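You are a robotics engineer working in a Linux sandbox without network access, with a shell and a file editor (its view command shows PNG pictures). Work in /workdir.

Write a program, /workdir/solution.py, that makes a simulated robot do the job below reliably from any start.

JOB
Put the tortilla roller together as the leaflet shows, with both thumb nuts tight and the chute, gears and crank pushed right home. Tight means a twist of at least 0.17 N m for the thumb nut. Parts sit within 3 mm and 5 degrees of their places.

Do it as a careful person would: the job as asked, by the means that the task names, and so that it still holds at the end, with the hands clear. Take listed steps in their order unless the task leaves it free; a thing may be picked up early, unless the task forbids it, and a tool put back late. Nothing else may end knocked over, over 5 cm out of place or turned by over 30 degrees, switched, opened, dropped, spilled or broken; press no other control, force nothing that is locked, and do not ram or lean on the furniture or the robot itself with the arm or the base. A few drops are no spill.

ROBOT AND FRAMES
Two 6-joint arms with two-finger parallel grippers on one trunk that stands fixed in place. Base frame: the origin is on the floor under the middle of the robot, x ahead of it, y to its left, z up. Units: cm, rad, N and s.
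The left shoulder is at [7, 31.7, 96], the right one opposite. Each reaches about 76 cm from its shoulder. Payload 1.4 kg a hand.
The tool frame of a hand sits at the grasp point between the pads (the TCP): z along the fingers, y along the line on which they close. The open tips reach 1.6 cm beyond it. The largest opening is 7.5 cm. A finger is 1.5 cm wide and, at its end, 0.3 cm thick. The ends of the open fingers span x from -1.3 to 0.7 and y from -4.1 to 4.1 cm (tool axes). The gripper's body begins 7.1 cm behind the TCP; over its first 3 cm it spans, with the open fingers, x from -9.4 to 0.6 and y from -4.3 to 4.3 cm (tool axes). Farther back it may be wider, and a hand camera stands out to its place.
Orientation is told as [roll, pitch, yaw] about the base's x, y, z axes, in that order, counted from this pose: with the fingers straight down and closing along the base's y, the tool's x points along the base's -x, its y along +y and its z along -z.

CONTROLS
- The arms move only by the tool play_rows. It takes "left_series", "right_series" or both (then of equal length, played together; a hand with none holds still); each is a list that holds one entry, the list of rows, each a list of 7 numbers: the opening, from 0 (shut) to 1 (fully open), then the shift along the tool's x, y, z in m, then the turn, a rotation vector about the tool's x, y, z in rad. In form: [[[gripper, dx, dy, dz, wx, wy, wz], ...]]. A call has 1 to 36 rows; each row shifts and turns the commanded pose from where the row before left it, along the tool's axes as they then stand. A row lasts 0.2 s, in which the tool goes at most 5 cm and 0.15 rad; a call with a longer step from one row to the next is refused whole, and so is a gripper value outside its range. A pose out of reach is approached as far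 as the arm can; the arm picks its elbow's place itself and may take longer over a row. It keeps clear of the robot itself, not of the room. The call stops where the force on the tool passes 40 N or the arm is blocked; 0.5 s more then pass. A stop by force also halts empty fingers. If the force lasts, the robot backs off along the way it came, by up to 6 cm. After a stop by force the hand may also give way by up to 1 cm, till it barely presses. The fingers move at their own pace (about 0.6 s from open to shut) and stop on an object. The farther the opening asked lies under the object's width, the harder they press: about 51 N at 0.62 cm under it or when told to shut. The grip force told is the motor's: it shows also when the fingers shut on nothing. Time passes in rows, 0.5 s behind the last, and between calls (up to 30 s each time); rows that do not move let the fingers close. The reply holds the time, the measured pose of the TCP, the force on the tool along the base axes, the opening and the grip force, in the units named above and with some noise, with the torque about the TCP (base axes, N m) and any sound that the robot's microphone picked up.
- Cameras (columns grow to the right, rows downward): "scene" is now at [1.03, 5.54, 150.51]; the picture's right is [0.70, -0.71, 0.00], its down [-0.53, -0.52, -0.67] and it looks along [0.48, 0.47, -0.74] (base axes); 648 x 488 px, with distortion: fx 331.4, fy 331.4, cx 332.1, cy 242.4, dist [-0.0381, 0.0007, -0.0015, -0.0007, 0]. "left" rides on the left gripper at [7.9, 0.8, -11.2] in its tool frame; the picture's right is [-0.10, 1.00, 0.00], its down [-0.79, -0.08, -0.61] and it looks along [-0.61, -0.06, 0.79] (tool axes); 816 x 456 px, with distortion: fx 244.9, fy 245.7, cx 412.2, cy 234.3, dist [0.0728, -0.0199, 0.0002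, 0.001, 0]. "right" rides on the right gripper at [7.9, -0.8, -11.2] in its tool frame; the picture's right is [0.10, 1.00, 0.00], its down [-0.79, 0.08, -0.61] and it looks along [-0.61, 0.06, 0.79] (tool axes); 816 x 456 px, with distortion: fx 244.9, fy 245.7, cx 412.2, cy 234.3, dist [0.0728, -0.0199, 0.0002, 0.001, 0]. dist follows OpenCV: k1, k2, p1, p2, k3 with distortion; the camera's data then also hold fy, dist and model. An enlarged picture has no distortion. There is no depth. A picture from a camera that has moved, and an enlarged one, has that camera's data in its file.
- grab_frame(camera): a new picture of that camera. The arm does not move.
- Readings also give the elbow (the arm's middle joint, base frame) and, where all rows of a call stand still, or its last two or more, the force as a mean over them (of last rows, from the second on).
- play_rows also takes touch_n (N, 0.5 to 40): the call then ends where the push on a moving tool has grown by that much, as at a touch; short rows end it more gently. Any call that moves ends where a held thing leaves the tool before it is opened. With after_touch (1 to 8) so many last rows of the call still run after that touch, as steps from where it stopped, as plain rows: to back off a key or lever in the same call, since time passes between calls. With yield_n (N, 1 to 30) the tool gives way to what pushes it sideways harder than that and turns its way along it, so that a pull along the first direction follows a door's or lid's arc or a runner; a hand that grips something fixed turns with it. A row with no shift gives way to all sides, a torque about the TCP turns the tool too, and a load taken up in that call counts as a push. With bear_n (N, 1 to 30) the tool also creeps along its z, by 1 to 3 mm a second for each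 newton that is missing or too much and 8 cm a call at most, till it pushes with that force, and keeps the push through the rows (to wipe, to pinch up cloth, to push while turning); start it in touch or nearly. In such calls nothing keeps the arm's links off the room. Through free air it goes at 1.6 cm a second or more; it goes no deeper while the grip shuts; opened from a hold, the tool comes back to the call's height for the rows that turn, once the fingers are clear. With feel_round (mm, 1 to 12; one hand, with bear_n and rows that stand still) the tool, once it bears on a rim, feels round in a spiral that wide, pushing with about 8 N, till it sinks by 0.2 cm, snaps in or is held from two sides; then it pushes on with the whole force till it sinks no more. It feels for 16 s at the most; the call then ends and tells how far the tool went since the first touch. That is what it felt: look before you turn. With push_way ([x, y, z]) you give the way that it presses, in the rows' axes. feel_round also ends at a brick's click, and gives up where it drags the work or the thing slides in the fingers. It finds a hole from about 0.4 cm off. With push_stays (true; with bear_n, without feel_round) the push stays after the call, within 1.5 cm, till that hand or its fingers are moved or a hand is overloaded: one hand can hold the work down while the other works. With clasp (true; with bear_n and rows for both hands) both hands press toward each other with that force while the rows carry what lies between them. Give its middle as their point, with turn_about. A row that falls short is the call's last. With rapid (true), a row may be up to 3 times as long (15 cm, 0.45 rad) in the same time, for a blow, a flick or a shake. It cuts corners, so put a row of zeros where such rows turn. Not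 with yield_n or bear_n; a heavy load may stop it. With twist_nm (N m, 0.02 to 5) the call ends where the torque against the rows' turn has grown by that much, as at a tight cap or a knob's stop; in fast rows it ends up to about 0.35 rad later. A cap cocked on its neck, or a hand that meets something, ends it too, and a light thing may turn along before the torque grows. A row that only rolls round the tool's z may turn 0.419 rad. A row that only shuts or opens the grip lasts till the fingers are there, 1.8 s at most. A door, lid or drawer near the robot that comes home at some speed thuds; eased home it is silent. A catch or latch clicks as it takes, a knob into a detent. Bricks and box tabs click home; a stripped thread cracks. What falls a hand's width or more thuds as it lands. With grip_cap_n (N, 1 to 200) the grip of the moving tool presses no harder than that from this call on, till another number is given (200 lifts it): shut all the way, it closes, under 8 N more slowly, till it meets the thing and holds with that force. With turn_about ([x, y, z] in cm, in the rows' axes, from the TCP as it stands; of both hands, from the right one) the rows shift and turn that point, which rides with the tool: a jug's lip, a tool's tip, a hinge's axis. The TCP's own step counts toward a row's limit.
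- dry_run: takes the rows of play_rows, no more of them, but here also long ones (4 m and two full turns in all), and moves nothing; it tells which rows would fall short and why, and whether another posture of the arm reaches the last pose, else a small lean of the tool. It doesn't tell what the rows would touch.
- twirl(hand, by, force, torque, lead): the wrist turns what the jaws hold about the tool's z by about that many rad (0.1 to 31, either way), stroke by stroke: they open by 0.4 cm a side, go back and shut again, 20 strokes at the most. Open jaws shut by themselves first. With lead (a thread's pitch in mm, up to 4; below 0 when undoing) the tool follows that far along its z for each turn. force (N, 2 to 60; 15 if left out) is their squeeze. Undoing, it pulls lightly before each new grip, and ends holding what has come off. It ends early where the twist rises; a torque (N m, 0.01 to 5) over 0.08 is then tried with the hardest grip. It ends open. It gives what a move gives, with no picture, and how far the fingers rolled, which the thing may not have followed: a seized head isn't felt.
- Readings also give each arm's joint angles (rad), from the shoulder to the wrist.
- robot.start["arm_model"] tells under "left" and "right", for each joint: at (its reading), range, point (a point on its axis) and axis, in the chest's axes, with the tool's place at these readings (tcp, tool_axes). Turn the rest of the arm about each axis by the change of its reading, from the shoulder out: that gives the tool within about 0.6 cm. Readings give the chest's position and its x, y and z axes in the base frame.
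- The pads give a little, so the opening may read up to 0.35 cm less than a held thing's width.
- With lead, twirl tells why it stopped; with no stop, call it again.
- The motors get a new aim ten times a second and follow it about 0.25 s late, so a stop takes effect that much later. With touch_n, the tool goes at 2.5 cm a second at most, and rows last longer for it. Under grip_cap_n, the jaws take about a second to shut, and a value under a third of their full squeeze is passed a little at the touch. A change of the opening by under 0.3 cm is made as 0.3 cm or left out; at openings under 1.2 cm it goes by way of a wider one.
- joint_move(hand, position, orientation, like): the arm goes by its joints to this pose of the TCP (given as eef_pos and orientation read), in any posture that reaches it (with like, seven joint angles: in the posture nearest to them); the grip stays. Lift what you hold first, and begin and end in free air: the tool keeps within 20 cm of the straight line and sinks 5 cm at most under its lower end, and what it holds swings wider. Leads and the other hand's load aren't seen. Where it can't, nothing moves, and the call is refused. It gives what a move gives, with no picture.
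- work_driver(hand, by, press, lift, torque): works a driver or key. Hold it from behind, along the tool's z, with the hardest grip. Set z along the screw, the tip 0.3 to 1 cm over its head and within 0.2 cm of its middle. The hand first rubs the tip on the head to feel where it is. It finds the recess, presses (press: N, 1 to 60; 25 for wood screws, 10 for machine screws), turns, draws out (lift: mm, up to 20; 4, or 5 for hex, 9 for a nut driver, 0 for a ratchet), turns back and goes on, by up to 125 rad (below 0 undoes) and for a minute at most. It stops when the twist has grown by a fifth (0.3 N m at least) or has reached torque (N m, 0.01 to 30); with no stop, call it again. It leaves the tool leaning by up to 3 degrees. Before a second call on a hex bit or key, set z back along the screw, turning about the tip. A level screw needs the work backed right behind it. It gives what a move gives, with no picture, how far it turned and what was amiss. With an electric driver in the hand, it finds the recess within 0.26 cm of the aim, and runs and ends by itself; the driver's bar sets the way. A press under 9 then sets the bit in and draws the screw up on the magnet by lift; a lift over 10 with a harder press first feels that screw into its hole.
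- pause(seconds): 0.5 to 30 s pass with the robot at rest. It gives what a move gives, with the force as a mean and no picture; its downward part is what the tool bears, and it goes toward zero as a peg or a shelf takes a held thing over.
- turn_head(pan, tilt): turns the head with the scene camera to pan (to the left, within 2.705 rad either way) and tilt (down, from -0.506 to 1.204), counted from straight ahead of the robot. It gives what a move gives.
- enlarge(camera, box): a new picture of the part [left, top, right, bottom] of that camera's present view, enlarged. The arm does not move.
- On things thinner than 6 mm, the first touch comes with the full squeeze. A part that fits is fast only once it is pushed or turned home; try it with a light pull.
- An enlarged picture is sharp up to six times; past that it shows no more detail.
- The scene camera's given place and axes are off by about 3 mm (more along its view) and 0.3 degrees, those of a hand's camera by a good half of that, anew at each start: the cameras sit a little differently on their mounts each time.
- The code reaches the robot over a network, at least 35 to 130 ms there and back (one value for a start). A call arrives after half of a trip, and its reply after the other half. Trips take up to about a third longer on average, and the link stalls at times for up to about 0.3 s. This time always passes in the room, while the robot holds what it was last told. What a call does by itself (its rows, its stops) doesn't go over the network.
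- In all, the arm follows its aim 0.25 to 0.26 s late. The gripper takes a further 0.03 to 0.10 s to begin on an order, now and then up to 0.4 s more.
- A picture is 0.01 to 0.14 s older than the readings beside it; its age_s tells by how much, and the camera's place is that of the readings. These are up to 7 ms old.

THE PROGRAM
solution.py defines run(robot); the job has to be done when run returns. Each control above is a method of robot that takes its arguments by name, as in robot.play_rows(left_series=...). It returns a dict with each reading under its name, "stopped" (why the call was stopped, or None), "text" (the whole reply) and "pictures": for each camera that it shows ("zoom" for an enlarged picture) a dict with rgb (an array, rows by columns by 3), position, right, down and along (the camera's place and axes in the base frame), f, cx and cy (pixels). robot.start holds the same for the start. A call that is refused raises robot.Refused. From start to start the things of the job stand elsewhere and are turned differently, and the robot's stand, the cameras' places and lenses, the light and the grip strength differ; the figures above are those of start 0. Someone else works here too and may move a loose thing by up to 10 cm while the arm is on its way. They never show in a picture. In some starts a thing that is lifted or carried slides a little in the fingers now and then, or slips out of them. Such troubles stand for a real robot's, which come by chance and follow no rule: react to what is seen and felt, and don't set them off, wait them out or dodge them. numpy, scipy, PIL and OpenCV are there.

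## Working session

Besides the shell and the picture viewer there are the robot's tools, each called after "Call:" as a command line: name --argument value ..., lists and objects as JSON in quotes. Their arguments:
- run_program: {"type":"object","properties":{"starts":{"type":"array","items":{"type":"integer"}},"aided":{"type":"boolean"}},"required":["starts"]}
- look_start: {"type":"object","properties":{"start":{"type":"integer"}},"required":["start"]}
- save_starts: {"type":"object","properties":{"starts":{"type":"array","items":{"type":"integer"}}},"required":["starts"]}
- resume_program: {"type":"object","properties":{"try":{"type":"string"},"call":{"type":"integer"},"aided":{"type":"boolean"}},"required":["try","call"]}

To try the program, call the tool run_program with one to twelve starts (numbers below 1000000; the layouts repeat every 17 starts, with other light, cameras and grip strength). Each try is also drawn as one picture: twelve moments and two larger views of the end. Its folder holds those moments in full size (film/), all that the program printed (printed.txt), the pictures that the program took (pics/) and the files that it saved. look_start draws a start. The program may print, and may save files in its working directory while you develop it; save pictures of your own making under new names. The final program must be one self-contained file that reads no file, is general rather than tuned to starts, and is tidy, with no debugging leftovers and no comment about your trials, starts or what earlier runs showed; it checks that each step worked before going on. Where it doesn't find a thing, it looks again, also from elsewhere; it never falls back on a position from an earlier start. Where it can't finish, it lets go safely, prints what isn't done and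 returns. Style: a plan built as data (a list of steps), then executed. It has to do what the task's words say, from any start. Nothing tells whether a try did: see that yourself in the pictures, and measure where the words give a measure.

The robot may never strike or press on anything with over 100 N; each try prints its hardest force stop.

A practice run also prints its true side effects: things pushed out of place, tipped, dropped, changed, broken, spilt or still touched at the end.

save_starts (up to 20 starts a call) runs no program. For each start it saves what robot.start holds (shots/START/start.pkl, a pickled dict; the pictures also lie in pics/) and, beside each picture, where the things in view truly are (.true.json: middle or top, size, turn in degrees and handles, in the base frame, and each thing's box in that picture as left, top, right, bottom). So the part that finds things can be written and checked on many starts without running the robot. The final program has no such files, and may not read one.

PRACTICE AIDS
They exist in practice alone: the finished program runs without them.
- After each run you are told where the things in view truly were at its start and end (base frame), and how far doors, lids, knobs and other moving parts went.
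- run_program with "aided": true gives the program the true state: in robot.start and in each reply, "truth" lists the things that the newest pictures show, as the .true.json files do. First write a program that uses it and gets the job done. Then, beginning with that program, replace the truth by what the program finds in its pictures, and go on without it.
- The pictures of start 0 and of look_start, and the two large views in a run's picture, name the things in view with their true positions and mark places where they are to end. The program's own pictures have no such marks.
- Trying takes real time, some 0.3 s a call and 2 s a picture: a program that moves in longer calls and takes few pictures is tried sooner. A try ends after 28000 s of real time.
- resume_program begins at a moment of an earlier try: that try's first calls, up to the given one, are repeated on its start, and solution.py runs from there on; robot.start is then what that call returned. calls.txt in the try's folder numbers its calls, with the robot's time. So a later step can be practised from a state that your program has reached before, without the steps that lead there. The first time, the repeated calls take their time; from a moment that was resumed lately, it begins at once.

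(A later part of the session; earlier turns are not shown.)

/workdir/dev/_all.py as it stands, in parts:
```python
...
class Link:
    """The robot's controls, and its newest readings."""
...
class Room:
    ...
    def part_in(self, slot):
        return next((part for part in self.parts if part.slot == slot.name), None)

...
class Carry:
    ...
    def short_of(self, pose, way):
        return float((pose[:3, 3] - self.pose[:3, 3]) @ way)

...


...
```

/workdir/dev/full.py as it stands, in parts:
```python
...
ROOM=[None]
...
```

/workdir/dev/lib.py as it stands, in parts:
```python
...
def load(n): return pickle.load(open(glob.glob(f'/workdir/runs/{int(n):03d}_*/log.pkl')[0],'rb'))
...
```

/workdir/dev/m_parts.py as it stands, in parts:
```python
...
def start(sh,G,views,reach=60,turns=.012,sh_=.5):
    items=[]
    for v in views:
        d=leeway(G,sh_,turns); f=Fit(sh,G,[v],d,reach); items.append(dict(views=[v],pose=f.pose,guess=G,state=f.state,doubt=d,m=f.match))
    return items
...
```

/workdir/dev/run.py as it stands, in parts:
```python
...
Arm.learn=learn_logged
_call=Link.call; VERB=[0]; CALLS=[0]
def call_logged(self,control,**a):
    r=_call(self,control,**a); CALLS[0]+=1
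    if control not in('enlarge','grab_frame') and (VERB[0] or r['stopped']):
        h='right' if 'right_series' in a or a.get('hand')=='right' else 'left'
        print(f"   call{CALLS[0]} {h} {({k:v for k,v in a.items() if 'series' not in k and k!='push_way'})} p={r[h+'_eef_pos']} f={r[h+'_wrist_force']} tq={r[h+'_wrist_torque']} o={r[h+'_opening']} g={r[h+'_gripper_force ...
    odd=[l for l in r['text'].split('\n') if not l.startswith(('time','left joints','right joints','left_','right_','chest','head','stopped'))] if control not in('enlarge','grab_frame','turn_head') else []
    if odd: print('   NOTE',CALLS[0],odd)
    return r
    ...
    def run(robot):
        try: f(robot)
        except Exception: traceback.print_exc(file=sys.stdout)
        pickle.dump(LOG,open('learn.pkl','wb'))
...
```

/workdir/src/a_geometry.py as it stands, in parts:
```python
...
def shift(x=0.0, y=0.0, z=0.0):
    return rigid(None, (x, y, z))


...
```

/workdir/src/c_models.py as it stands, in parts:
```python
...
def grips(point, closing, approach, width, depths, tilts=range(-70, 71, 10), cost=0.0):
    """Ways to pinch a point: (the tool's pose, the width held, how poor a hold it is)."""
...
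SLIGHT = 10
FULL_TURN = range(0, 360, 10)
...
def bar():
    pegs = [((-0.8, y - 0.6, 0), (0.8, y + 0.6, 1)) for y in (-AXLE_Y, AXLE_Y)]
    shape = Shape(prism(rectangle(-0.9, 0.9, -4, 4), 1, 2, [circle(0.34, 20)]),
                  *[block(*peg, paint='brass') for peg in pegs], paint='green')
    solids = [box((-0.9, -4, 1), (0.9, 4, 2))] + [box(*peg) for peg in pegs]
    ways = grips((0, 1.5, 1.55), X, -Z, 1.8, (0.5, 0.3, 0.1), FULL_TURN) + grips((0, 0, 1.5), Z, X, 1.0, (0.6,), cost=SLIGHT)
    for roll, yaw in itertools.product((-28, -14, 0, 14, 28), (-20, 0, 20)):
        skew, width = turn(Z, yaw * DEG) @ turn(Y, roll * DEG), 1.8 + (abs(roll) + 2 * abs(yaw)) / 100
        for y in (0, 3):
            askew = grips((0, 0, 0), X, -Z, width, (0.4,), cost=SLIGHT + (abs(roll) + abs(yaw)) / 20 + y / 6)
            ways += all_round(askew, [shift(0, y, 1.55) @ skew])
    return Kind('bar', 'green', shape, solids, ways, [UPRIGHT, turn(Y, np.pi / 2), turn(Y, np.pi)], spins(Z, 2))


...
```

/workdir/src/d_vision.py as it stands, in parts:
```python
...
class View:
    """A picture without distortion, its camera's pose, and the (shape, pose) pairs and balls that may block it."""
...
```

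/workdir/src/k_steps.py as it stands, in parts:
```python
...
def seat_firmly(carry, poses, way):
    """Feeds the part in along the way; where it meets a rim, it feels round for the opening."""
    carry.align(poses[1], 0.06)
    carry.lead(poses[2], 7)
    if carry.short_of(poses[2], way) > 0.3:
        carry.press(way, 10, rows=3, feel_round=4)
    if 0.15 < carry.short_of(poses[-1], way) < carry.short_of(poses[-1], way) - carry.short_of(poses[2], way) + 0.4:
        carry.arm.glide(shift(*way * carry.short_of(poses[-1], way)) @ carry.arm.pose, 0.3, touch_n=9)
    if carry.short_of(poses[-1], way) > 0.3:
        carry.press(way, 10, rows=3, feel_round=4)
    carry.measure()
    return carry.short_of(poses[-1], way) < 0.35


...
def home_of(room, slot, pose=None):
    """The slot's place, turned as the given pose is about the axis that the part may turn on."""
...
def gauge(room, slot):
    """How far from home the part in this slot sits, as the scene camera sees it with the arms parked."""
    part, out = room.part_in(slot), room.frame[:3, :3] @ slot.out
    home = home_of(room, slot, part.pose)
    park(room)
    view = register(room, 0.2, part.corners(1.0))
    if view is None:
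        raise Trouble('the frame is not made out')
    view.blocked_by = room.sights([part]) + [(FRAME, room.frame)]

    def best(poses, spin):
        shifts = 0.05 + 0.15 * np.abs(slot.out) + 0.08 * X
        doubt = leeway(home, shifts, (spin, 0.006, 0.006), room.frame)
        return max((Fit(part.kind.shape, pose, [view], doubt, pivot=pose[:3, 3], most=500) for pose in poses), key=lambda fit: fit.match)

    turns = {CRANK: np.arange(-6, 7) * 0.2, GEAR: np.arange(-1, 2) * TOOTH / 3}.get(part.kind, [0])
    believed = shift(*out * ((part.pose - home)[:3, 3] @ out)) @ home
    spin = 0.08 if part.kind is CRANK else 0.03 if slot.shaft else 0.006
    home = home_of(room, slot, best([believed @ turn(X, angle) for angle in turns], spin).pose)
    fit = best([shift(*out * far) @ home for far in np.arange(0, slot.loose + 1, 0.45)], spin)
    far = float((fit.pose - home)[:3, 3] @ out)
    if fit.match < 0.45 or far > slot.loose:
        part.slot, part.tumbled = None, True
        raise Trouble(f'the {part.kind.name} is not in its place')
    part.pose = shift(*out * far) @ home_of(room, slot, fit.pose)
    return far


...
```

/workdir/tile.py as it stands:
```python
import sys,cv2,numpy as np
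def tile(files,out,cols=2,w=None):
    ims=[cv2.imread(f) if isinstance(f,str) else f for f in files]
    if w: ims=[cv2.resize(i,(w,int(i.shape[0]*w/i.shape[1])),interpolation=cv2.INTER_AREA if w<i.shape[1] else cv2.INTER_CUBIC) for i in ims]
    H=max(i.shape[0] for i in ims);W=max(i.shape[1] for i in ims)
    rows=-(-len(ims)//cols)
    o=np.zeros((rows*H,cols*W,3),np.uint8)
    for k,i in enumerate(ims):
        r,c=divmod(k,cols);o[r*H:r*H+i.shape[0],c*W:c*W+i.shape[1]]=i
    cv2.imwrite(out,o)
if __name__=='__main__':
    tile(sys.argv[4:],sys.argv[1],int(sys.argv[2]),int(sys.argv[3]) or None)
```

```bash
    Step('put the crank on the forming roller', put_in, RIGHT_SQUARE),
    Step('push the crank home', push_home, RIGHT_SQUARE),
    Step('set the hopper on the rods', put_in, RODS),
]
MOST_SETBACKS = 4


def free_the_hands(room):
    """Sets down whatever is still held, and parks the arms."""
    carry = room.carry
    if carry is not None:
        try:
            carry.inspect(slip=0.3)
            entry = Planner(room, carry.part, []).entry(carry, rest_first=True)
            if entry is not None:
                put_down(carry, entry)
        except Trouble:
            carry.part.tumbled = True
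        if room.carry is not None:
            carry.let_go()
    park(room)


def is_done(room, step):
    return step.title in room.done and (step.slot is None or room.part_in(step.slot) is not None)


def attempt(room, step, after_setback):
    if after_setback and room.hands:
        free_the_hands(room)
        survey(room)
    if step.slot is None:
        step.action(room)
    else:
        room.done -= {other.title for other in PLAN[PLAN.index(step):] if other.slot is step.slot}
        step.action(room, step.slot)
    room.done.add(step.title)


def work(room, refused):
    setbacks, failed = collections.Counter(), False
    while step := next((step for step in PLAN if not is_done(room, step)), None):
        try:
            attempt(room, step, failed)
            failed = False
        except (Trouble, refused) as trouble:
            print(f'Setback at "{step.title}": {trouble}.')
            setbacks[step.title] += 1
            failed = True
            if setbacks[step.title] > MOST_SETBACKS:
                return


def run(robot):
    room = Room(Link(robot))
    work(room, robot.Refused)
    try:
        free_the_hands(room)
    except (Trouble, robot.Refused) as trouble:
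        print(f'The hands are not clear: {trouble}.')
    undone = [step.title for step in PLAN if not is_done(room, step)]
    print('Not done: ' + '; '.join(undone) + '.' if undone else 'The tortilla roller is put together.')
E
sed -i 's/^def best_stroke(room, nut):/NUT_OPENING, TIGHT = 3.3, 0.27\n\n\ndef best_stroke(room, nut):/' src/k_steps.py
sed -i "s#/workdir/src/\[a-y\]_\*.py#/workdir/src/[a-z]_*.py#" dev/lib.py
cat > dev/full.py <<'E'
"""the whole plan with logs and snapshots"""
from run import *
import json
OPT=json.load(open('/workdir/dev/opt.json'))
_print=print
def P(*a): _print(*a,flush=True)
def snapshot(room,tag):
    link=room.link; robot=link.robot; link.robot=None; room.calls=CALLS[0]
    pics=link.readings.pop('pictures',None)
    for o in (*room.arms,room.head):
        o.lens.slopes,o.lens.paints={}, {}
    pickle.dump(room,open(f"snap_{link.readings['time']:.1f}.pkl",'wb')); link.robot=robot
    P(f"== {tag} (call {CALLS[0]}, t={link.readings['time']:.0f}, real {time.time()-T0:.0f})")
def _red(self): return (_kind,(self.name,))
def _kind(name): return next(k for k in vars(lib).values() if isinstance(k,Kind) and k.name==name)
Kind.__reduce__=_red
def _viewstate(self):
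    d=dict(self.__dict__); d.update(smooth=None,tones=None,rgb=None,slopes={},paints={},blocked_by=[]); return d
View.__getstate__=_viewstate
def wrap_fn(owner,name,after=None,before=None):
    f=getattr(owner,name)
    def g(*a,**k):
        if before: before(*a,**k)
        r=f(*a,**k)
        if after: after(r,*a,**k)
        return r
    setattr(owner,name,g)
ROOM=[None]
def R(M): return rel(ROOM[0],M)
wrap_fn(lib,'attempt',before=lambda room,step,failed: snapshot(room,step.title+(' AFTER SETBACK' if failed else '')))
wrap_fn(lib,'gauge',after=lambda r,room,slot: P(f' gauge {slot.name} {r:.2f}'))
wrap_fn(lib,'read_square',after=lambda r,*a: P(f' square {wrap(r,np.pi/2)/DEG:.1f}'))
wrap_fn(lib,'end_match',after=lambda r,*a: P(f'   ends {r:.2f}'))
wrap_fn(lib,'look_for',after=lambda r,room,view,kinds,l: cv2.imwrite(f'map{CALLS[0]}.jpg',draw(view.unbounded(),room.sights(),most=500)) if kinds[0] is NUT else 0)
wrap_fn(lib,'survey',after=lambda r,room: 0)
def _hold(h,pl,arms,near=None):
    if h is None: P(' hold NONE'); return
    T=inverse(pl.room.frame)@pl.part.pose@h.same@h.grip; P(f' hold {pl.kind.name} {h.arm.name} cost={h.cost:.1f} w={h.width:.1f} p={T[:3,3].round(1)} z={T[:3,2].round(2)} y={T[:3,1].round(2)}')
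wrap_fn(Planner,'hold',after=_hold)
def _entry(e,pl,c,rest_first=False):
    if e is None: P(' entry NONE'); return
    T=inverse(pl.room.frame)@c.tool_for(e.poses[-1]); P(f' entry final={e.final} cost={e.cost:.1f} p={T[:3,3].round(1)} z={T[:3,2].round(2)} y={T[:3,1].round(2)}')
wrap_fn(Planner,'entry',after=_entry)
wrap_fn(Carry,'measure',after=lambda r,c: P(f'  at {R(c.pose)}',r))
wrap_fn(Carry,'lead',after=lambda r,c,*a: P(f'  led {R(c.pose)} f={c.arm.force}'))
wrap_fn(Carry,'press',after=lambda r,c,*a,**k: P(f'  pressed {R(c.pose)} f={c.arm.force}'))
wrap_fn(Carry,'let_go',before=lambda c: P(f'  let go {R(c.pose)}'))
wrap_fn(Arm,'grip',after=lambda r,a,o,**k: P(f'  grip {a.opening}') if o==0 else 0)
T0=time.time()
def run(robot):
    VERB[0]=OPT.get('verb',0)
    if robot.start['time']>0.5:
        k=os.path.basename(os.getcwd()).split('_')[1]
        for f in sorted(glob.glob(f"/workdir/runs/*_{k}/snap_{robot.start['time']:.1f}.pkl"))[::-1]:
            room=pickle.load(open(f,'rb'))
            if room.link.readings['left_eef_pos']==robot.start['left_eef_pos'] or 1: break
        room.link.robot=robot; room.link.readings.update(robot.start); CALLS[0]=room.calls; P('resumed from',f)
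    else: room=Room(Link(robot))
    ROOM[0]=room
    if 'until' in OPT: del lib.PLAN[OPT['until']:]
    lib.MOST_SETBACKS=OPT.get('setbacks',4)
    out=sys.stdout; sys.stdout=open('log.txt','w')
    try:
        lib.work(room,robot.Refused); snapshot(room,'end'); free_the_hands(room)
        photo(room,moved(room.frame,FRAME_BOX*1.5),'end')
    except Exception: traceback.print_exc(file=sys.stdout)
    sys.stdout.close(); sys.stdout=out
    L=open('log.txt').read().split('\n')
    print(*[l[:200] for l in L if l.startswith(('Setback','Traceback')) or 'Error' in l],[l for l in L if l.startswith('==')][-1],'undone',sum(not is_done(room,s) for s in lib.PLAN),sep='\n')
E
sed -i "s/ m={self.match:.2f} n=/ m={self.match:.2f} w={self.weakest:.2f} n=/" dev/run.py
echo '{"setbacks":0}' > dev/opt.json; ./mk.sh full; cd dev; python -c "import full"; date
```

```text
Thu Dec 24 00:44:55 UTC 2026
```

```bash
cd /workdir; python - <<'E'
f='/workdir/src/k_steps.py'; s=open(f).read()
s=s.replace("if 0.15 < carry.short_of(poses[-1], way) < carry.short_of(poses[-1], way) - carry.short_of(poses[2], way) + 0.4:","if carry.short_of(poses[2], way) < 0.4 and carry.short_of(poses[-1], way) > 0.15:")
open(f,'w').write(s)
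E
```

```text
(no output)
```

Call:
run_program --starts '[4]' --aided true

```text
start 4: the program ran to its end; ended at 10 s after 12 calls; force stops 0; side effects: none; picture: runs/024_start4/film.png
truly, at the start (base frame, cm): tortilla chute middle [57.0, -10.9, 76.9], turned -78.0 degrees; plain roller middle [60.1, 36.4, 76.8], turned -77.0 degrees; forming roller middle [53.2, 34.3, 76.8], turned -77.0 degrees; bearing bar middle [35.6, 17.8, 75.0], turned -171.0 degrees; bearing bar middle [37.9, -11.1, 75.0], turned 47.0 degrees; roller gear middle [44.2, 52.5, 76.1], turned -1.0 degrees; roller gear middle [45.5, 34.9, 76.8], turned 70.0 degrees; roller crank middle [40.3, -20.3, 75.1], turned -81.0 degrees; dough hopper middle [62.4, -29.6, 77.9], turned 179.0 degrees; thumb nut middle [37.2, 6.4, 74.8], turned -78.0 degrees; thumb nut middle [38.1, 2.0, 74.8], turned -18.0 degrees; drying board middle [52.9, 34.5, 74.7], turned -77.0 degrees
truly, at the end (base frame, cm): tortilla chute middle [57.0, -10.9, 76.9], turned -78.0 degrees; plain roller middle [60.1, 36.4, 76.8], turned -77.0 degrees; forming roller middle [53.2, 34.3, 76.8], turned -77.0 degrees; bearing bar middle [35.6, 17.8, 75.0], turned -171.0 degrees; bearing bar middle [37.9, -11.1, 75.0], turned 47.0 degrees; roller gear middle [44.2, 52.5, 76.1], turned -1.0 degrees; roller gear middle [45.5, 34.9, 76.8], turned 70.0 degrees; roller crank middle [40.3, -20.3, 75.1], turned -81.0 degrees; dough hopper middle [62.4, -29.6, 77.9], turned 179.0 degrees; thumb nut middle [37.2, 6.4, 74.8], turned -78.0 degrees; thumb nut middle [38.1, 2.0, 74.8], turned -18.0 degrees; drying board middle [52.9, 34.5, 74.7], turned -77.0 degrees
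Traceback (most recent call last):
== find the parts (call 5, t=8, real 7)
undone
19
```

```bash
cd /workdir; tail -20 runs/024_start4/log.txt
```

```text
    ~~~~~~~~^^^^^^^^^^^^^^^^^^^^^^^^^^^^^
  File "/workdir/dev/full.py", line 24, in g
    r=f(*a,**k)
  File "/workdir/dev/_all.py", line 1777, in look_for
    for score, fit in sightings(room, view, kind, rests)]
                      ~~~~~~~~~^^^^^^^^^^^^^^^^^^^^^^^^^
  File "/workdir/dev/_all.py", line 1759, in sightings
    for score, pose in candidates(room, view, kind, rests, free):
                       ~~~~~~~~~~^^^^^^^^^^^^^^^^^^^^^^^^^^^^^^^
  File "/workdir/dev/_all.py", line 1721, in candidates
    maps = [np.pad(edges.edge_maps(step, paint)[:, 1:-1, 1:-1] * free, ((0, 0), (border,) * 2, (border,) * 2)) for paint in shape.paints]
                   ~~~~~~~~~~~~~~~^^^^^^^^^^^^^
  File "/workdir/dev/_all.py", line 545, in edge_maps
    for image in (self.tones, self.paint(paint)))
                              ~~~~~~~~~~^^^^^^^
  File "/workdir/dev/_all.py", line 507, in paint
    red, green, blue = cv2.split(cv2.GaussianBlur(self.smooth, (0, 0), 0.7) + 4)
                                 ~~~~~~~~~~~~~~~~^^^^^^^^^^^^^^^^^^^^^^^^^^
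cv2.error: OpenCV(4.12.0) /io/opencv/modules/imgproc/src/smooth.dispatch.cpp:618: error: (-215:Assertion failed) !_src.empty() in function 'GaussianBlur'
```

```bash
cd /workdir; python - <<'E'
f='/workdir/dev/full.py'; s=open(f).read()
s=s.replace("View.__getstate__=_viewstate\n","")
s=s.replace("""    pickle.dump(room,open(f"snap_{link.readings['time']:.1f}.pkl",'wb')); link.robot=robot""","""    View.__getstate__=_viewstate
    pickle.dump(room,open(f"snap_{link.readings['time']:.1f}.pkl",'wb')); link.robot=robot; del View.__getstate__""")
s=s.replace("""    print(*[l[:200] for l in L if l.startswith(('Setback','Traceback')) or 'Error' in l],[l for l in L if l.startswith('==')][-1],'undone',sum(not is_done(room,s) for s in lib.PLAN),sep='\\n')""","""    print(*[l[:200] for l in L if l.startswith(('Setback','Traceback')) or 'rror' in l],[l for l in L if l.startswith('==')][-1],f'undone {sum(not is_done(room,s) for s in lib.PLAN)}',sep='\\n')""")
open(f,'w').write(s)
E
cat > log.sh <<'E'
#!/bin/bash
# log.sh RUN[_startK] [from-regex] [lines]  : the log from a step on
d=$(ls -d /workdir/runs/$(printf %03d ${1%%_*})_*$( [[ $1 == *_* ]] && echo "start${1##*_}") | head -1)
if [ -z "$2" ]; then grep -E '^(==|Setback| gauge| hold| entry| square|Trace)' $d/log.txt; else awk -v r="$2" '$0~r{f=1} f' $d/log.txt | head -${3:-60} | cut -c1-${4:-170}; fi
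E
chmod +x log.sh
```

```text
(no output)
```

Call:
run_program --starts '[4]' --aided true

```text
start 4: the program ran to its end; ended at 429 s after 314 calls; force stops 0; side effects: none; picture: runs/025_start4/film.png
truly, at the start (base frame, cm): tortilla chute middle [57.0, -10.9, 76.9], turned -78.0 degrees; plain roller middle [60.1, 36.4, 76.8], turned -77.0 degrees; forming roller middle [53.2, 34.3, 76.8], turned -77.0 degrees; bearing bar middle [35.6, 17.8, 75.0], turned -171.0 degrees; bearing bar middle [37.9, -11.1, 75.0], turned 47.0 degrees; roller gear middle [44.2, 52.5, 76.1], turned -1.0 degrees; roller gear middle [45.5, 34.9, 76.8], turned 70.0 degrees; roller crank middle [40.3, -20.3, 75.1], turned -81.0 degrees; dough hopper middle [62.4, -29.6, 77.9], turned 179.0 degrees; thumb nut middle [37.2, 6.4, 74.8], turned -78.0 degrees; thumb nut middle [38.1, 2.0, 74.8], turned -18.0 degrees; drying board middle [52.9, 34.5, 74.7], turned -77.0 degrees
truly, at the end (base frame, cm): tortilla chute middle [53.3, 7.9, 78.1], turned -90.0 degrees; plain roller middle [56.6, 8.2, 83.5], turned -90.0 degrees; forming roller middle [52.4, 7.8, 83.5], turned -90.0 degrees; bearing bar middle [54.5, 15.8, 85.2], turned -92.0 degrees; bearing bar middle [35.9, -10.0, 75.0], turned 30.0 degrees; roller gear middle [44.2, 52.5, 76.1], turned -1.0 degrees; roller gear middle [45.5, 34.9, 76.8], turned 70.0 degrees; roller crank middle [40.3, -20.3, 75.1], turned -81.0 degrees; dough hopper middle [62.4, -29.6, 77.9], turned 179.0 degrees; thumb nut middle [37.2, 6.4, 74.8], turned -78.0 degrees; thumb nut middle [38.1, 2.0, 74.8], turned -18.0 degrees; drying board middle [52.9, 34.5, 74.7], turned -77.0 degrees
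Setback at "put a bearing bar on the right wall": the bar does not go in.
== end (call 311, t=423, real 409)
undone 12
```

```bash
cd /workdir; ./log.sh 25; ./log.sh 25 'right wall' 45
```

```text
== find the frame (call 0, t=0, real 0)
== find the parts (call 5, t=8, real 7)
== learn where the hands truly are (call 12, t=8, real 24)
== set the chute on the base (call 31, t=58, real 57)
 hold chute right cost=1.5 w=0.3 p=[26.3 -0.8  3.4] z=[-0.09  0.49 -0.87] y=[-0.98 -0.2  -0.  ]
 hold chute right cost=1.6 w=0.3 p=[26.4 -0.8  3.4] z=[-0.1   0.49 -0.87] y=[-0.98 -0.2   0.  ]
 entry final=True cost=0.0 p=[  6.5 -11.1   4.6] z=[-0.01  0.5  -0.87] y=[-1.    0.    0.01]
 gauge base 5.44
== push the chute home (call 70, t=102, real 102)
 gauge base 0.13
== lay the plain roller in the rear slots (call 81, t=125, real 119)
 hold plain roller left cost=2.0 w=4.0 p=[-28.3   5.4   3.7] z=[-0.05  0.23 -0.97] y=[-0.22  0.95  0.23]
 hold plain roller left cost=2.3 w=4.0 p=[-28.8   5.2   4. ] z=[-0.04  0.17 -0.98] y=[-0.21  0.96  0.17]
 entry final=True cost=0.0 p=[-0.3  1.6 10.2] z=[-0.01  0.61 -0.79] y=[0.   0.79 0.61]
 gauge rear 0.17
== lay the forming roller in the front slots (call 112, t=164, real 155)
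 hold forming roller left cost=4.2 w=4.0 p=[-26.7  -1.5   3.8] z=[-0.03  0.13 -0.99] y=[-0.22  0.97  0.13]
 hold forming roller left cost=4.6 w=4.0 p=[-26.9  -1.6   3.6] z=[-0.02  0.1  -1.  ] y=[-0.21  0.97  0.1 ]
 entry final=True cost=2.2 p=[-0.2 -2.4 11.9] z=[-0.    0.34 -0.94] y=[0.   0.94 0.34]
 gauge front 0.20
== put a bearing bar on the left wall (call 152, t=208, real 202)
 hold bar left cost=2.7 w=1.8 p=[ -8.8 -18.8   2.9] z=[ 0.34  0.05 -0.94] y=[-0.15  0.99 -0.  ]
 hold bar left cost=2.9 w=1.8 p=[ -8.9 -18.9   3. ] z=[ 0.34  0.05 -0.94] y=[-0.15  0.99  0.  ]
 entry final=True cost=0.0 p=[-7.7  1.2 13.2] z=[ 0.01  0.34 -0.94] y=[-1.    0.01 -0.01]
 gauge left wall 0.05
== put a bearing bar on the right wall (call 191, t=269, real 268)
 hold bar left cost=22.3 w=1.8 p=[ 17.7 -18.1   2.4] z=[ 0.34  0.37 -0.87] y=[-0.73  0.69  0.01]
 hold bar left cost=22.4 w=1.8 p=[ 17.7 -18.2   2.7] z=[ 0.35  0.37 -0.86] y=[-0.73  0.68 -0.  ]
 entry final=False cost=0.0 p=[ 16.2 -20.    2.3] z=[ 0.43  0.26 -0.87] y=[-0.51  0.86  0.01]
 hold bar left cost=22.3 w=1.8 p=[ 16.2 -20.1   2.4] z=[ 0.43  0.25 -0.87] y=[-0.5   0.87  0.  ]
 hold bar left cost=22.5 w=1.8 p=[ 16.5 -19.8   2.7] z=[ 0.45  0.25 -0.86] y=[-0.5   0.87 -0.  ]
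 entry final=False cost=0.0 p=[ 16.8 -21.1   2.1] z=[ 0.26  0.43 -0.86] y=[-0.86  0.5  -0.  ]
 hold bar left cost=22.3 w=1.8 p=[ 16.9 -20.8   2.4] z=[ 0.25  0.43 -0.87] y=[-0.87  0.5   0.  ]
 hold bar left cost=22.4 w=1.8 p=[ 17.2 -20.6   2.7] z=[ 0.26  0.44 -0.86] y=[-0.86  0.5  -0.  ]
 entry final=False cost=0.0 p=[ 16.2 -20.    2.4] z=[ 0.44  0.25 -0.86] y=[-0.5   0.86 -0.  ]
 hold bar left cost=22.3 w=1.8 p=[ 16.2 -20.1   2.4] z=[ 0.43  0.25 -0.87] y=[-0.5   0.87  0.  ]
 hold bar left cost=22.5 w=1.8 p=[ 16.4 -19.7   2.6] z=[ 0.45  0.26 -0.86] y=[-0.5   0.87 -0.  ]
 entry final=False cost=0.0 p=[ 16.1 -20.1   2.1] z=[ 0.44  0.25 -0.87] y=[-0.5   0.87 -0.  ]
 hold bar left cost=22.3 w=1.8 p=[ 16.2 -20.1   2.4] z=[ 0.43  0.25 -0.87] y=[-0.5   0.87  0.  ]
 hold bar left cost=22.6 w=1.8 p=[ 16.5 -20.    2.7] z=[ 0.45  0.25 -0.86] y=[-0.49  0.87 -0.  ]
 entry final=False cost=0.0 p=[ 16.3 -20.    2.3] z=[ 0.43  0.25 -0.86] y=[-0.51  0.86  0.  ]
 hold bar left cost=22.3 w=1.8 p=[ 16.2 -20.1   2.4] z=[ 0.43  0.25 -0.87] y=[-0.5   0.87  0.  ]
 hold bar left cost=22.5 w=1.8 p=[ 16.4 -19.9   2.6] z=[ 0.45  0.26 -0.86] y=[-0.5   0.87 -0.  ]
 entry final=False cost=0.0 p=[ 16.2 -20.    2.3] z=[ 0.44  0.25 -0.87] y=[-0.5   0.87  0.  ]
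 hold bar left cost=22.3 w=1.8 p=[ 16.2 -20.1   2.4] z=[ 0.43  0.25 -0.87] y=[-0.5   0.87  0.  ]
 hold bar left cost=22.5 w=1.8 p=[ 16.4 -19.9   2.7] z=[ 0.45  0.25 -0.86] y=[-0.5   0.87 -0.  ]
 entry final=False cost=0.0 p=[ 16.1 -20.1   2.2] z=[ 0.44  0.25 -0.87] y=[-0.49  0.87 -0.  ]
 hold bar left cost=22.3 w=1.8 p=[ 16.2 -20.1   2.4] z=[ 0.43  0.25 -0.87] y=[-0.5   0.87  0.  ]
 hold bar left cost=22.4 w=1.8 p=[ 16.3 -20.    2.7] z=[ 0.45  0.25 -0.86] y=[-0.5   0.87 -0.01]
 entry final=False cost=0.0 p=[ 16.2 -20.    2.3] z=[ 0.43  0.25 -0.87] y=[-0.5   0.87  0.  ]
Setback at "put a bearing bar on the right wall": the bar does not go in.
== end (call 311, t=423, real 409)
== put a bearing bar on the right wall (call 191, t=269, real 268)
 hold bar left cost=22.3 w=1.8 p=[ 17.7 -18.1   2.4] z=[ 0.34  0.37 -0.87] y=[-0.73  0.69  0.01]
   fit#146 bar m=0.89 w=0.87 n=304 d=[-0.11 -0.09  0.28] [-0.9 -0.2  0.2] 0.1s
 hold bar left cost=22.4 w=1.8 p=[ 17.7 -18.2   2.7] z=[ 0.35  0.37 -0.86] y=[-0.73  0.68 -0.  ]
   fit#147 bar m=0.85 w=0.79 n=318 d=[-0.11 -0.09  0.  ] [-0.3  0.3 -0.2] 0.1s
  grip 1.73
   fit#148 bar m=0.71 w=0.66 n=367 d=[-0.06  0.05  0.08] [-0.4  0.5 -0.6] 0.1s
 entry final=False cost=0.0 p=[ 16.2 -20.    2.3] z=[ 0.43  0.26 -0.87] y=[-0.51  0.86  0.01]
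   fit#149 bar m=0.63 w=0.55 n=367 d=[ 0.    0.01 -0.  ] [ 0.1 -0.3  0.2] 0.1s
   fit#150 bar m=0.63 w=0.55 n=367 d=[ 0.    0.01 -0.  ] [ 0.1 -0.4  0.2] 0.1s
   fit#151 bar m=0.63 w=0.55 n=367 d=[ 0.    0.01 -0.  ] [ 0.1 -0.4  0.2] 0.2s
  let go [ 18.21 -18.81   0.22] [ -0.1  -0.8 119.8]
 hold bar left cost=22.3 w=1.8 p=[ 16.2 -20.1   2.4] z=[ 0.43  0.25 -0.87] y=[-0.5   0.87  0.  ]
   fit#152 bar m=0.86 w=0.79 n=293 d=[ 0.31 -0.33  0.32] [-1.  -0.3 -0.3] 0.1s
 hold bar left cost=22.5 w=1.8 p=[ 16.5 -19.8   2.7] z=[ 0.45  0.25 -0.86] y=[-0.5   0.87 -0.  ]
   fit#153 bar m=0.88 w=0.84 n=319 d=[-0.1  -0.01 -0.08] [0.  0.2 0. ] 0.1s
  grip 1.73
   fit#154 bar m=0.66 w=0.65 n=377 d=[ 0.13 -0.22  0.33] [ 0.2 -0.1  0.2] 0.1s
 entry final=False cost=0.0 p=[ 16.8 -21.1   2.1] z=[ 0.26  0.43 -0.86] y=[-0.86  0.5  -0.  ]
   fit#155 bar m=0.71 w=0.70 n=375 d=[ 0.01 -0.01 -0.01] [-0.1  0.1 -0.1] 0.1s
  let go [ 18.16 -18.84   0.22] [ -0.4  -0.4 149.8]
 hold bar left cost=22.3 w=1.8 p=[ 16.9 -20.8   2.4] z=[ 0.25  0.43 -0.87] y=[-0.87  0.5   0.  ]
   fit#156 bar m=0.90 w=0.88 n=294 d=[ 0.27 -0.3   0.36] [-0.5 -0.5 -0.1] 0.1s
 hold bar left cost=22.4 w=1.8 p=[ 17.2 -20.6   2.7] z=[ 0.26  0.44 -0.86] y=[-0.86  0.5  -0.  ]
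   fit#157 bar m=0.87 w=0.83 n=336 d=[-0.03  0.04 -0.07] [-0.1  0.1 -0. ] 0.1s
  grip 1.73
   fit#158 bar m=0.71 w=0.66 n=371 d=[-0.08  0.05  0.04] [ 0.3 -0.  -0.2] 0.1s
 entry final=False cost=0.0 p=[ 16.2 -20.    2.4] z=[ 0.44  0.25 -0.86] y=[-0.5   0.86 -0.  ]
   fit#159 bar m=0.62 w=0.53 n=364 d=[-0.01  0.02  0.01] [-0.1 -0.1  0.1] 0.1s
   fit#160 bar m=0.62 w=0.53 n=364 d=[-0.01  0.02  0.01] [-0.1 -0.1  0.1] 0.1s
   fit#161 bar m=0.62 w=0.53 n=364 d=[-0.01  0.02  0.01] [-0.1 -0.1  0.1] 0.2s
  let go [ 18.2  -18.84   0.22] [ -0.2  -0.6 120. ]
 hold bar left cost=22.3 w=1.8 p=[ 16.2 -20.1   2.4] z=[ 0.43  0.25 -0.87] y=[-0.5   0.87  0.  ]
   fit#162 bar m=0.86 w=0.78 n=294 d=[ 0.33 -0.28  0.28] [-1.  -0.3  0. ] 0.1s
 hold bar left cost=22.5 w=1.8 p=[ 16.4 -19.7   2.6] z=[ 0.45  0.26 -0.86] y=[-0.5   0.87 -0.  ]
   fit#163 bar m=0.88 w=0.85 n=318 d=[-0.07 -0.03 -0.02] [0.1 0.2 0. ] 0.1s
  grip 1.73
   fit#164 bar m=0.65 w=0.62 n=373 d=[ 0.05 -0.08  0.26] [ 0.2 -0.1  0.2] 0.1s
 entry final=False cost=0.0 p=[ 16.1 -20.1   2.1] z=[ 0.44  0.25 -0.87] y=[-0.5   0.87 -0.  ]
   fit#165 bar m=0.65 w=0.61 n=374 d=[ 0.01 -0.02 -0.01] [-0. -0.  0.] 0.1s
  let go [ 18.19 -18.81   0.16] [ -0.1  -0.7 119.8]
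 hold bar left cost=22.3 w=1.8 p=[ 16.2 -20.1   2.4] z=[ 0.43  0.25 -0.87] y=[-0.5   0.87  0.  ]
   fit#166 bar m=0.86 w=0.79 n=297 d=[ 0.08 -0.42  0.3 ] [-0.9 -0.2 -0.6] 0.1s
 hold bar left cost=22.6 w=1.8 p=[ 16.5 -20.    2.7] z=[ 0.45  0.25 -0.86] y=[-0.49  0.87 -0.  ]
   fit#167 bar m=0.88 w=0.85 n=334 d=[ 0.13  0.12 -0.07] [-0.1  0.2  0.2] 0.1s
```

View /workdir/runs/025_start4/film.png

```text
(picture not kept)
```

```bash
cd /workdir; python - <<'E'
import cv2,glob
from tile import tile
ims=[]
for k in (1,6,11,12,13,14):
    im=cv2.imread(glob.glob(f'runs/02[23]_start{k}/map.png')[0]); cv2.putText(im,str(k),(10,50),0,1.6,(255,0,255),3); ims.append(im)
tile(ims,'pics/v.png',2,800)
E
```

```text
(no output)
```

View /workdir/pics/v.png

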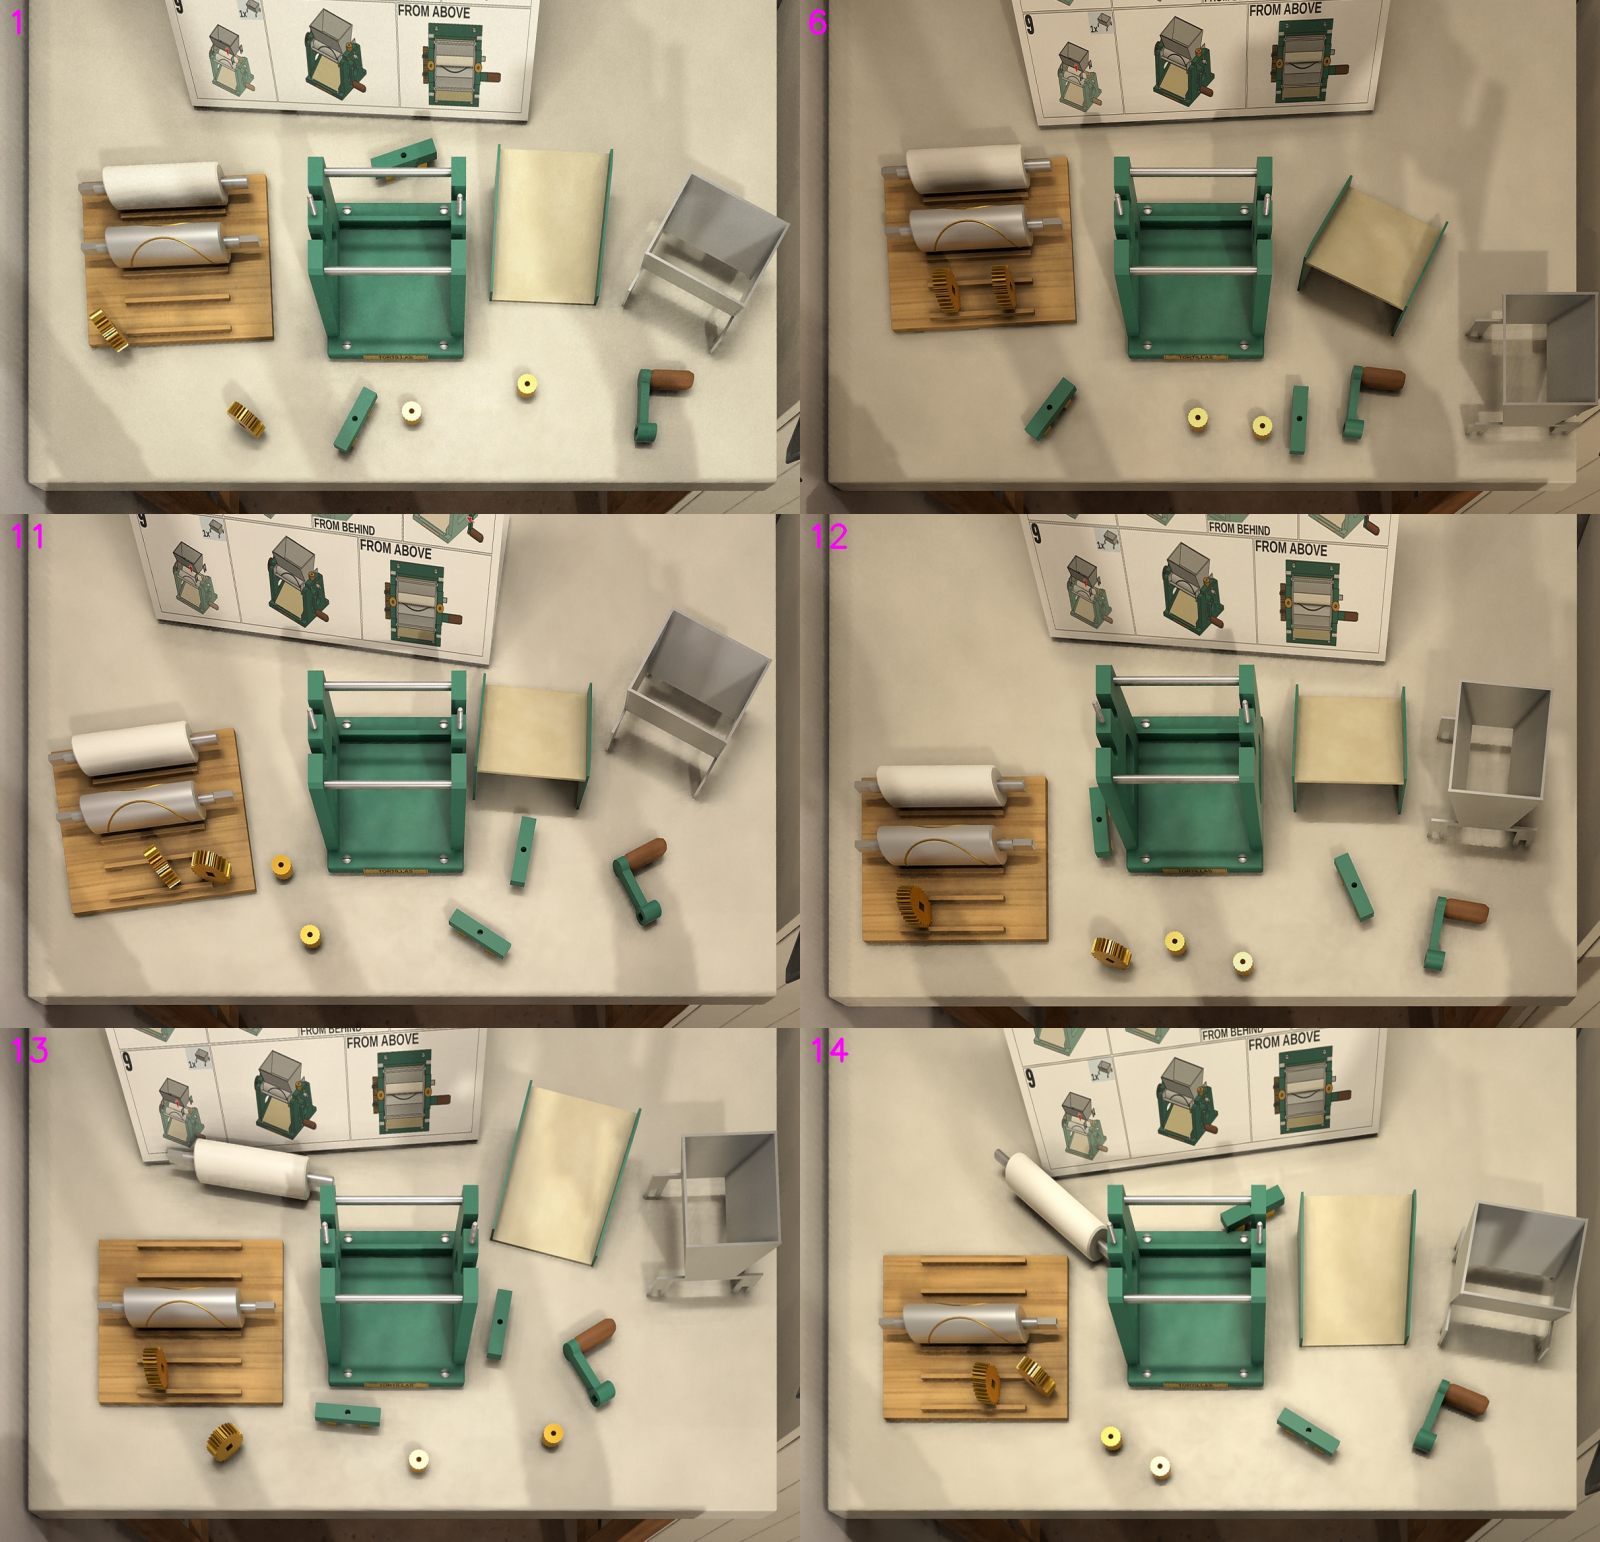

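```bash
cd /workdir; cat > sub.py <<'E'
def sub(f,a,b,n=1):
    f=f if f.startswith('/') else '/workdir/'+f
    s=open(f).read(); assert s.count(a)>=1,(f,a); open(f,'w').write(s.replace(a,b) if n==0 else s.replace(a,b,n))
E
python - <<'E'
from sub import sub
sub('src/c_models.py',"""    ways = grips((0, 1.5, 1.55), X, -Z, 1.8, (0.5, 0.3, 0.1), FULL_TURN) + grips((0, 0, 1.5), Z, X, 1.0, (0.6,), cost=SLIGHT)
""","""    ways = grips((0, 0, 1.55), X, -Z, 1.8, (0.5, 0.3), FULL_TURN) + grips((0, 1.5, 1.55), X, -Z, 1.8, (0.5, 0.3, 0.1), FULL_TURN, 0.2)
    ways += grips((0, 0, 1.5), Z, X, 1.0, (0.6,), cost=SLIGHT)
""")
sub('src/k_steps.py',"part.pose = shift(*out * far) @ home_of(room, slot, fit.pose)","part.pose = shift(*out * far * (far > 0.3)) @ home_of(room, slot, fit.pose)")
sub('dev/run.py',"    r=_call(self,control,**a); CALLS[0]+=1\n","    t=time.time(); r=_call(self,control,**a); CALLS[0]+=1; SPENT[control]+=time.time()-t; SPENT['n_'+control]+=1\n")
sub('dev/run.py',"_call=Link.call;","SPENT=collections.Counter(); _call=Link.call;")
sub('dev/full.py',"    sys.stdout.close();","    P({k:round(v) for k,v in SPENT.items()},'cpu',round(time.process_time()))\n    sys.stdout.close();")
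sub('dev/full.py',"    ROOM[0]=room\n","""    ROOM[0]=room
    if OPT.get('exec'): exec(OPT['exec'])
""")
E
cat > dev/opt.json <<'E'
{"setbacks":0,"verb":0,"exec":"for s in (REAR,FRONT): room.part_in(s).pose=home_of(room,s)"}
E
```

```text
(no output)
```

Call:
resume_program --try "025_start4" --call 191 --aided true

```text
start 4: the program crashed; ended at 269 s after 0 calls; force stops 0; side effects: none; picture: runs/026_start4/film.png
truly, at the start (base frame, cm): tortilla chute middle [57.0, -10.9, 76.9], turned -78.0 degrees; plain roller middle [60.1, 36.4, 76.8], turned -77.0 degrees; forming roller middle [53.2, 34.3, 76.8], turned -77.0 degrees; bearing bar middle [35.6, 17.8, 75.0], turned -171.0 degrees; bearing bar middle [37.9, -11.1, 75.0], turned 47.0 degrees; roller gear middle [44.2, 52.5, 76.1], turned -1.0 degrees; roller gear middle [45.5, 34.9, 76.8], turned 70.0 degrees; roller crank middle [40.3, -20.3, 75.1], turned -81.0 degrees; dough hopper middle [62.4, -29.6, 77.9], turned 179.0 degrees; thumb nut middle [37.2, 6.4, 74.8], turned -78.0 degrees; thumb nut middle [38.1, 2.0, 74.8], turned -18.0 degrees; drying board middle [52.9, 34.5, 74.7], turned -77.0 degrees
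truly, at the end (base frame, cm): tortilla chute middle [53.3, 7.9, 78.1], turned -90.0 degrees; plain roller middle [56.6, 8.2, 83.5], turned -90.0 degrees; forming roller middle [52.4, 7.8, 83.5], turned -90.0 degrees; bearing bar middle [54.5, 15.8, 85.2], turned -92.0 degrees; bearing bar middle [37.9, -11.1, 75.0], turned 47.0 degrees; roller gear middle [44.2, 52.5, 76.1], turned -1.0 degrees; roller gear middle [45.5, 34.9, 76.8], turned 70.0 degrees; roller crank middle [40.3, -20.3, 75.1], turned -81.0 degrees; dough hopper middle [62.4, -29.6, 77.9], turned 179.0 degrees; thumb nut middle [37.2, 6.4, 74.8], turned -78.0 degrees; thumb nut middle [38.1, 2.0, 74.8], turned -18.0 degrees; drying board middle [52.9, 34.5, 74.7], turned -77.0 degrees
Traceback (most recent call last):
  File "/workdir/dev/full.py", line 57, in run
    room.link.robot=robot; room.link.readings.update(robot.start); CALLS[0]=room.calls; P('resumed from',f)
    ^^^^
UnboundLocalError: cannot access local variable 'room' where it is not associated with a value
```

```bash
cd /workdir; ls runs/025_start4/snap*; sed -n 191p runs/025_start4/calls.txt; python - <<'E'
from sub import sub
sub('dev/full.py','''        for f in sorted(glob.glob(f"/workdir/runs/*_{k}/snap_{robot.start['time']:.1f}.pkl"))[::-1]:
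            room=pickle.load(open(f,'rb'))
            if room.link.readings['left_eef_pos']==robot.start['left_eef_pos'] or 1: break
''','''        f=min(sorted(glob.glob(f"/workdir/runs/*_{k}/snap_*.pkl"))[::-1],key=lambda f:abs(float(f.split('_')[-1][:-4])-robot.start['time']))
        room=pickle.load(open(f,'rb')); P('time',robot.start['time'],f)
''')
E
```

```text
runs/025_start4/snap_0.0.pkl
runs/025_start4/snap_101.9.pkl
runs/025_start4/snap_124.6.pkl
runs/025_start4/snap_163.6.pkl
runs/025_start4/snap_207.8.pkl
runs/025_start4/snap_268.9.pkl
runs/025_start4/snap_423.3.pkl
runs/025_start4/snap_58.1.pkl
runs/025_start4/snap_7.7.pkl
191 269.0 s enlarge
```

Call:
resume_program --try "025_start4" --call 191 --aided true

```text
start 4: the program ran to its end; ended at 810 s after 304 calls; force stops 0; side effects: none; picture: runs/027_start4/film.png
truly, at the start (base frame, cm): tortilla chute middle [57.0, -10.9, 76.9], turned -78.0 degrees; plain roller middle [60.1, 36.4, 76.8], turned -77.0 degrees; forming roller middle [53.2, 34.3, 76.8], turned -77.0 degrees; bearing bar middle [35.6, 17.8, 75.0], turned -171.0 degrees; bearing bar middle [37.9, -11.1, 75.0], turned 47.0 degrees; roller gear middle [44.2, 52.5, 76.1], turned -1.0 degrees; roller gear middle [45.5, 34.9, 76.8], turned 70.0 degrees; roller crank middle [40.3, -20.3, 75.1], turned -81.0 degrees; dough hopper middle [62.4, -29.6, 77.9], turned 179.0 degrees; thumb nut middle [37.2, 6.4, 74.8], turned -78.0 degrees; thumb nut middle [38.1, 2.0, 74.8], turned -18.0 degrees; drying board middle [52.9, 34.5, 74.7], turned -77.0 degrees
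truly, at the end (base frame, cm): tortilla chute middle [53.3, 7.9, 78.1], turned -90.0 degrees; plain roller middle [56.6, 8.2, 83.5], turned -90.0 degrees; forming roller middle [52.4, 7.8, 83.5], turned -90.0 degrees; bearing bar middle [54.5, 15.8, 85.2], turned -92.0 degrees; bearing bar middle [54.5, 0.2, 85.2], turned 90.0 degrees; roller gear middle [44.2, 52.5, 76.1], turned -1.0 degrees; roller gear middle [45.5, 34.9, 76.8], turned 70.0 degrees; roller crank middle [40.3, -20.3, 75.1], turned -81.0 degrees; dough hopper middle [62.4, -29.6, 77.9], turned 179.0 degrees; thumb nut middle [54.5, 15.8, 87.0], turned -157.0 degrees; thumb nut middle [54.7, 2.8, 85.9], turned -180.0 degrees; drying board middle [52.9, 34.5, 74.7], turned -77.0 degrees
time 269.0 /workdir/runs/025_start4/snap_268.9.pkl
resumed from /workdir/runs/025_start4/snap_268.9.pkl
Setback at "start a thumb nut on the right stud": the nut is not in its place.
== end (call 493, t=809, real 551)
undone 9
```

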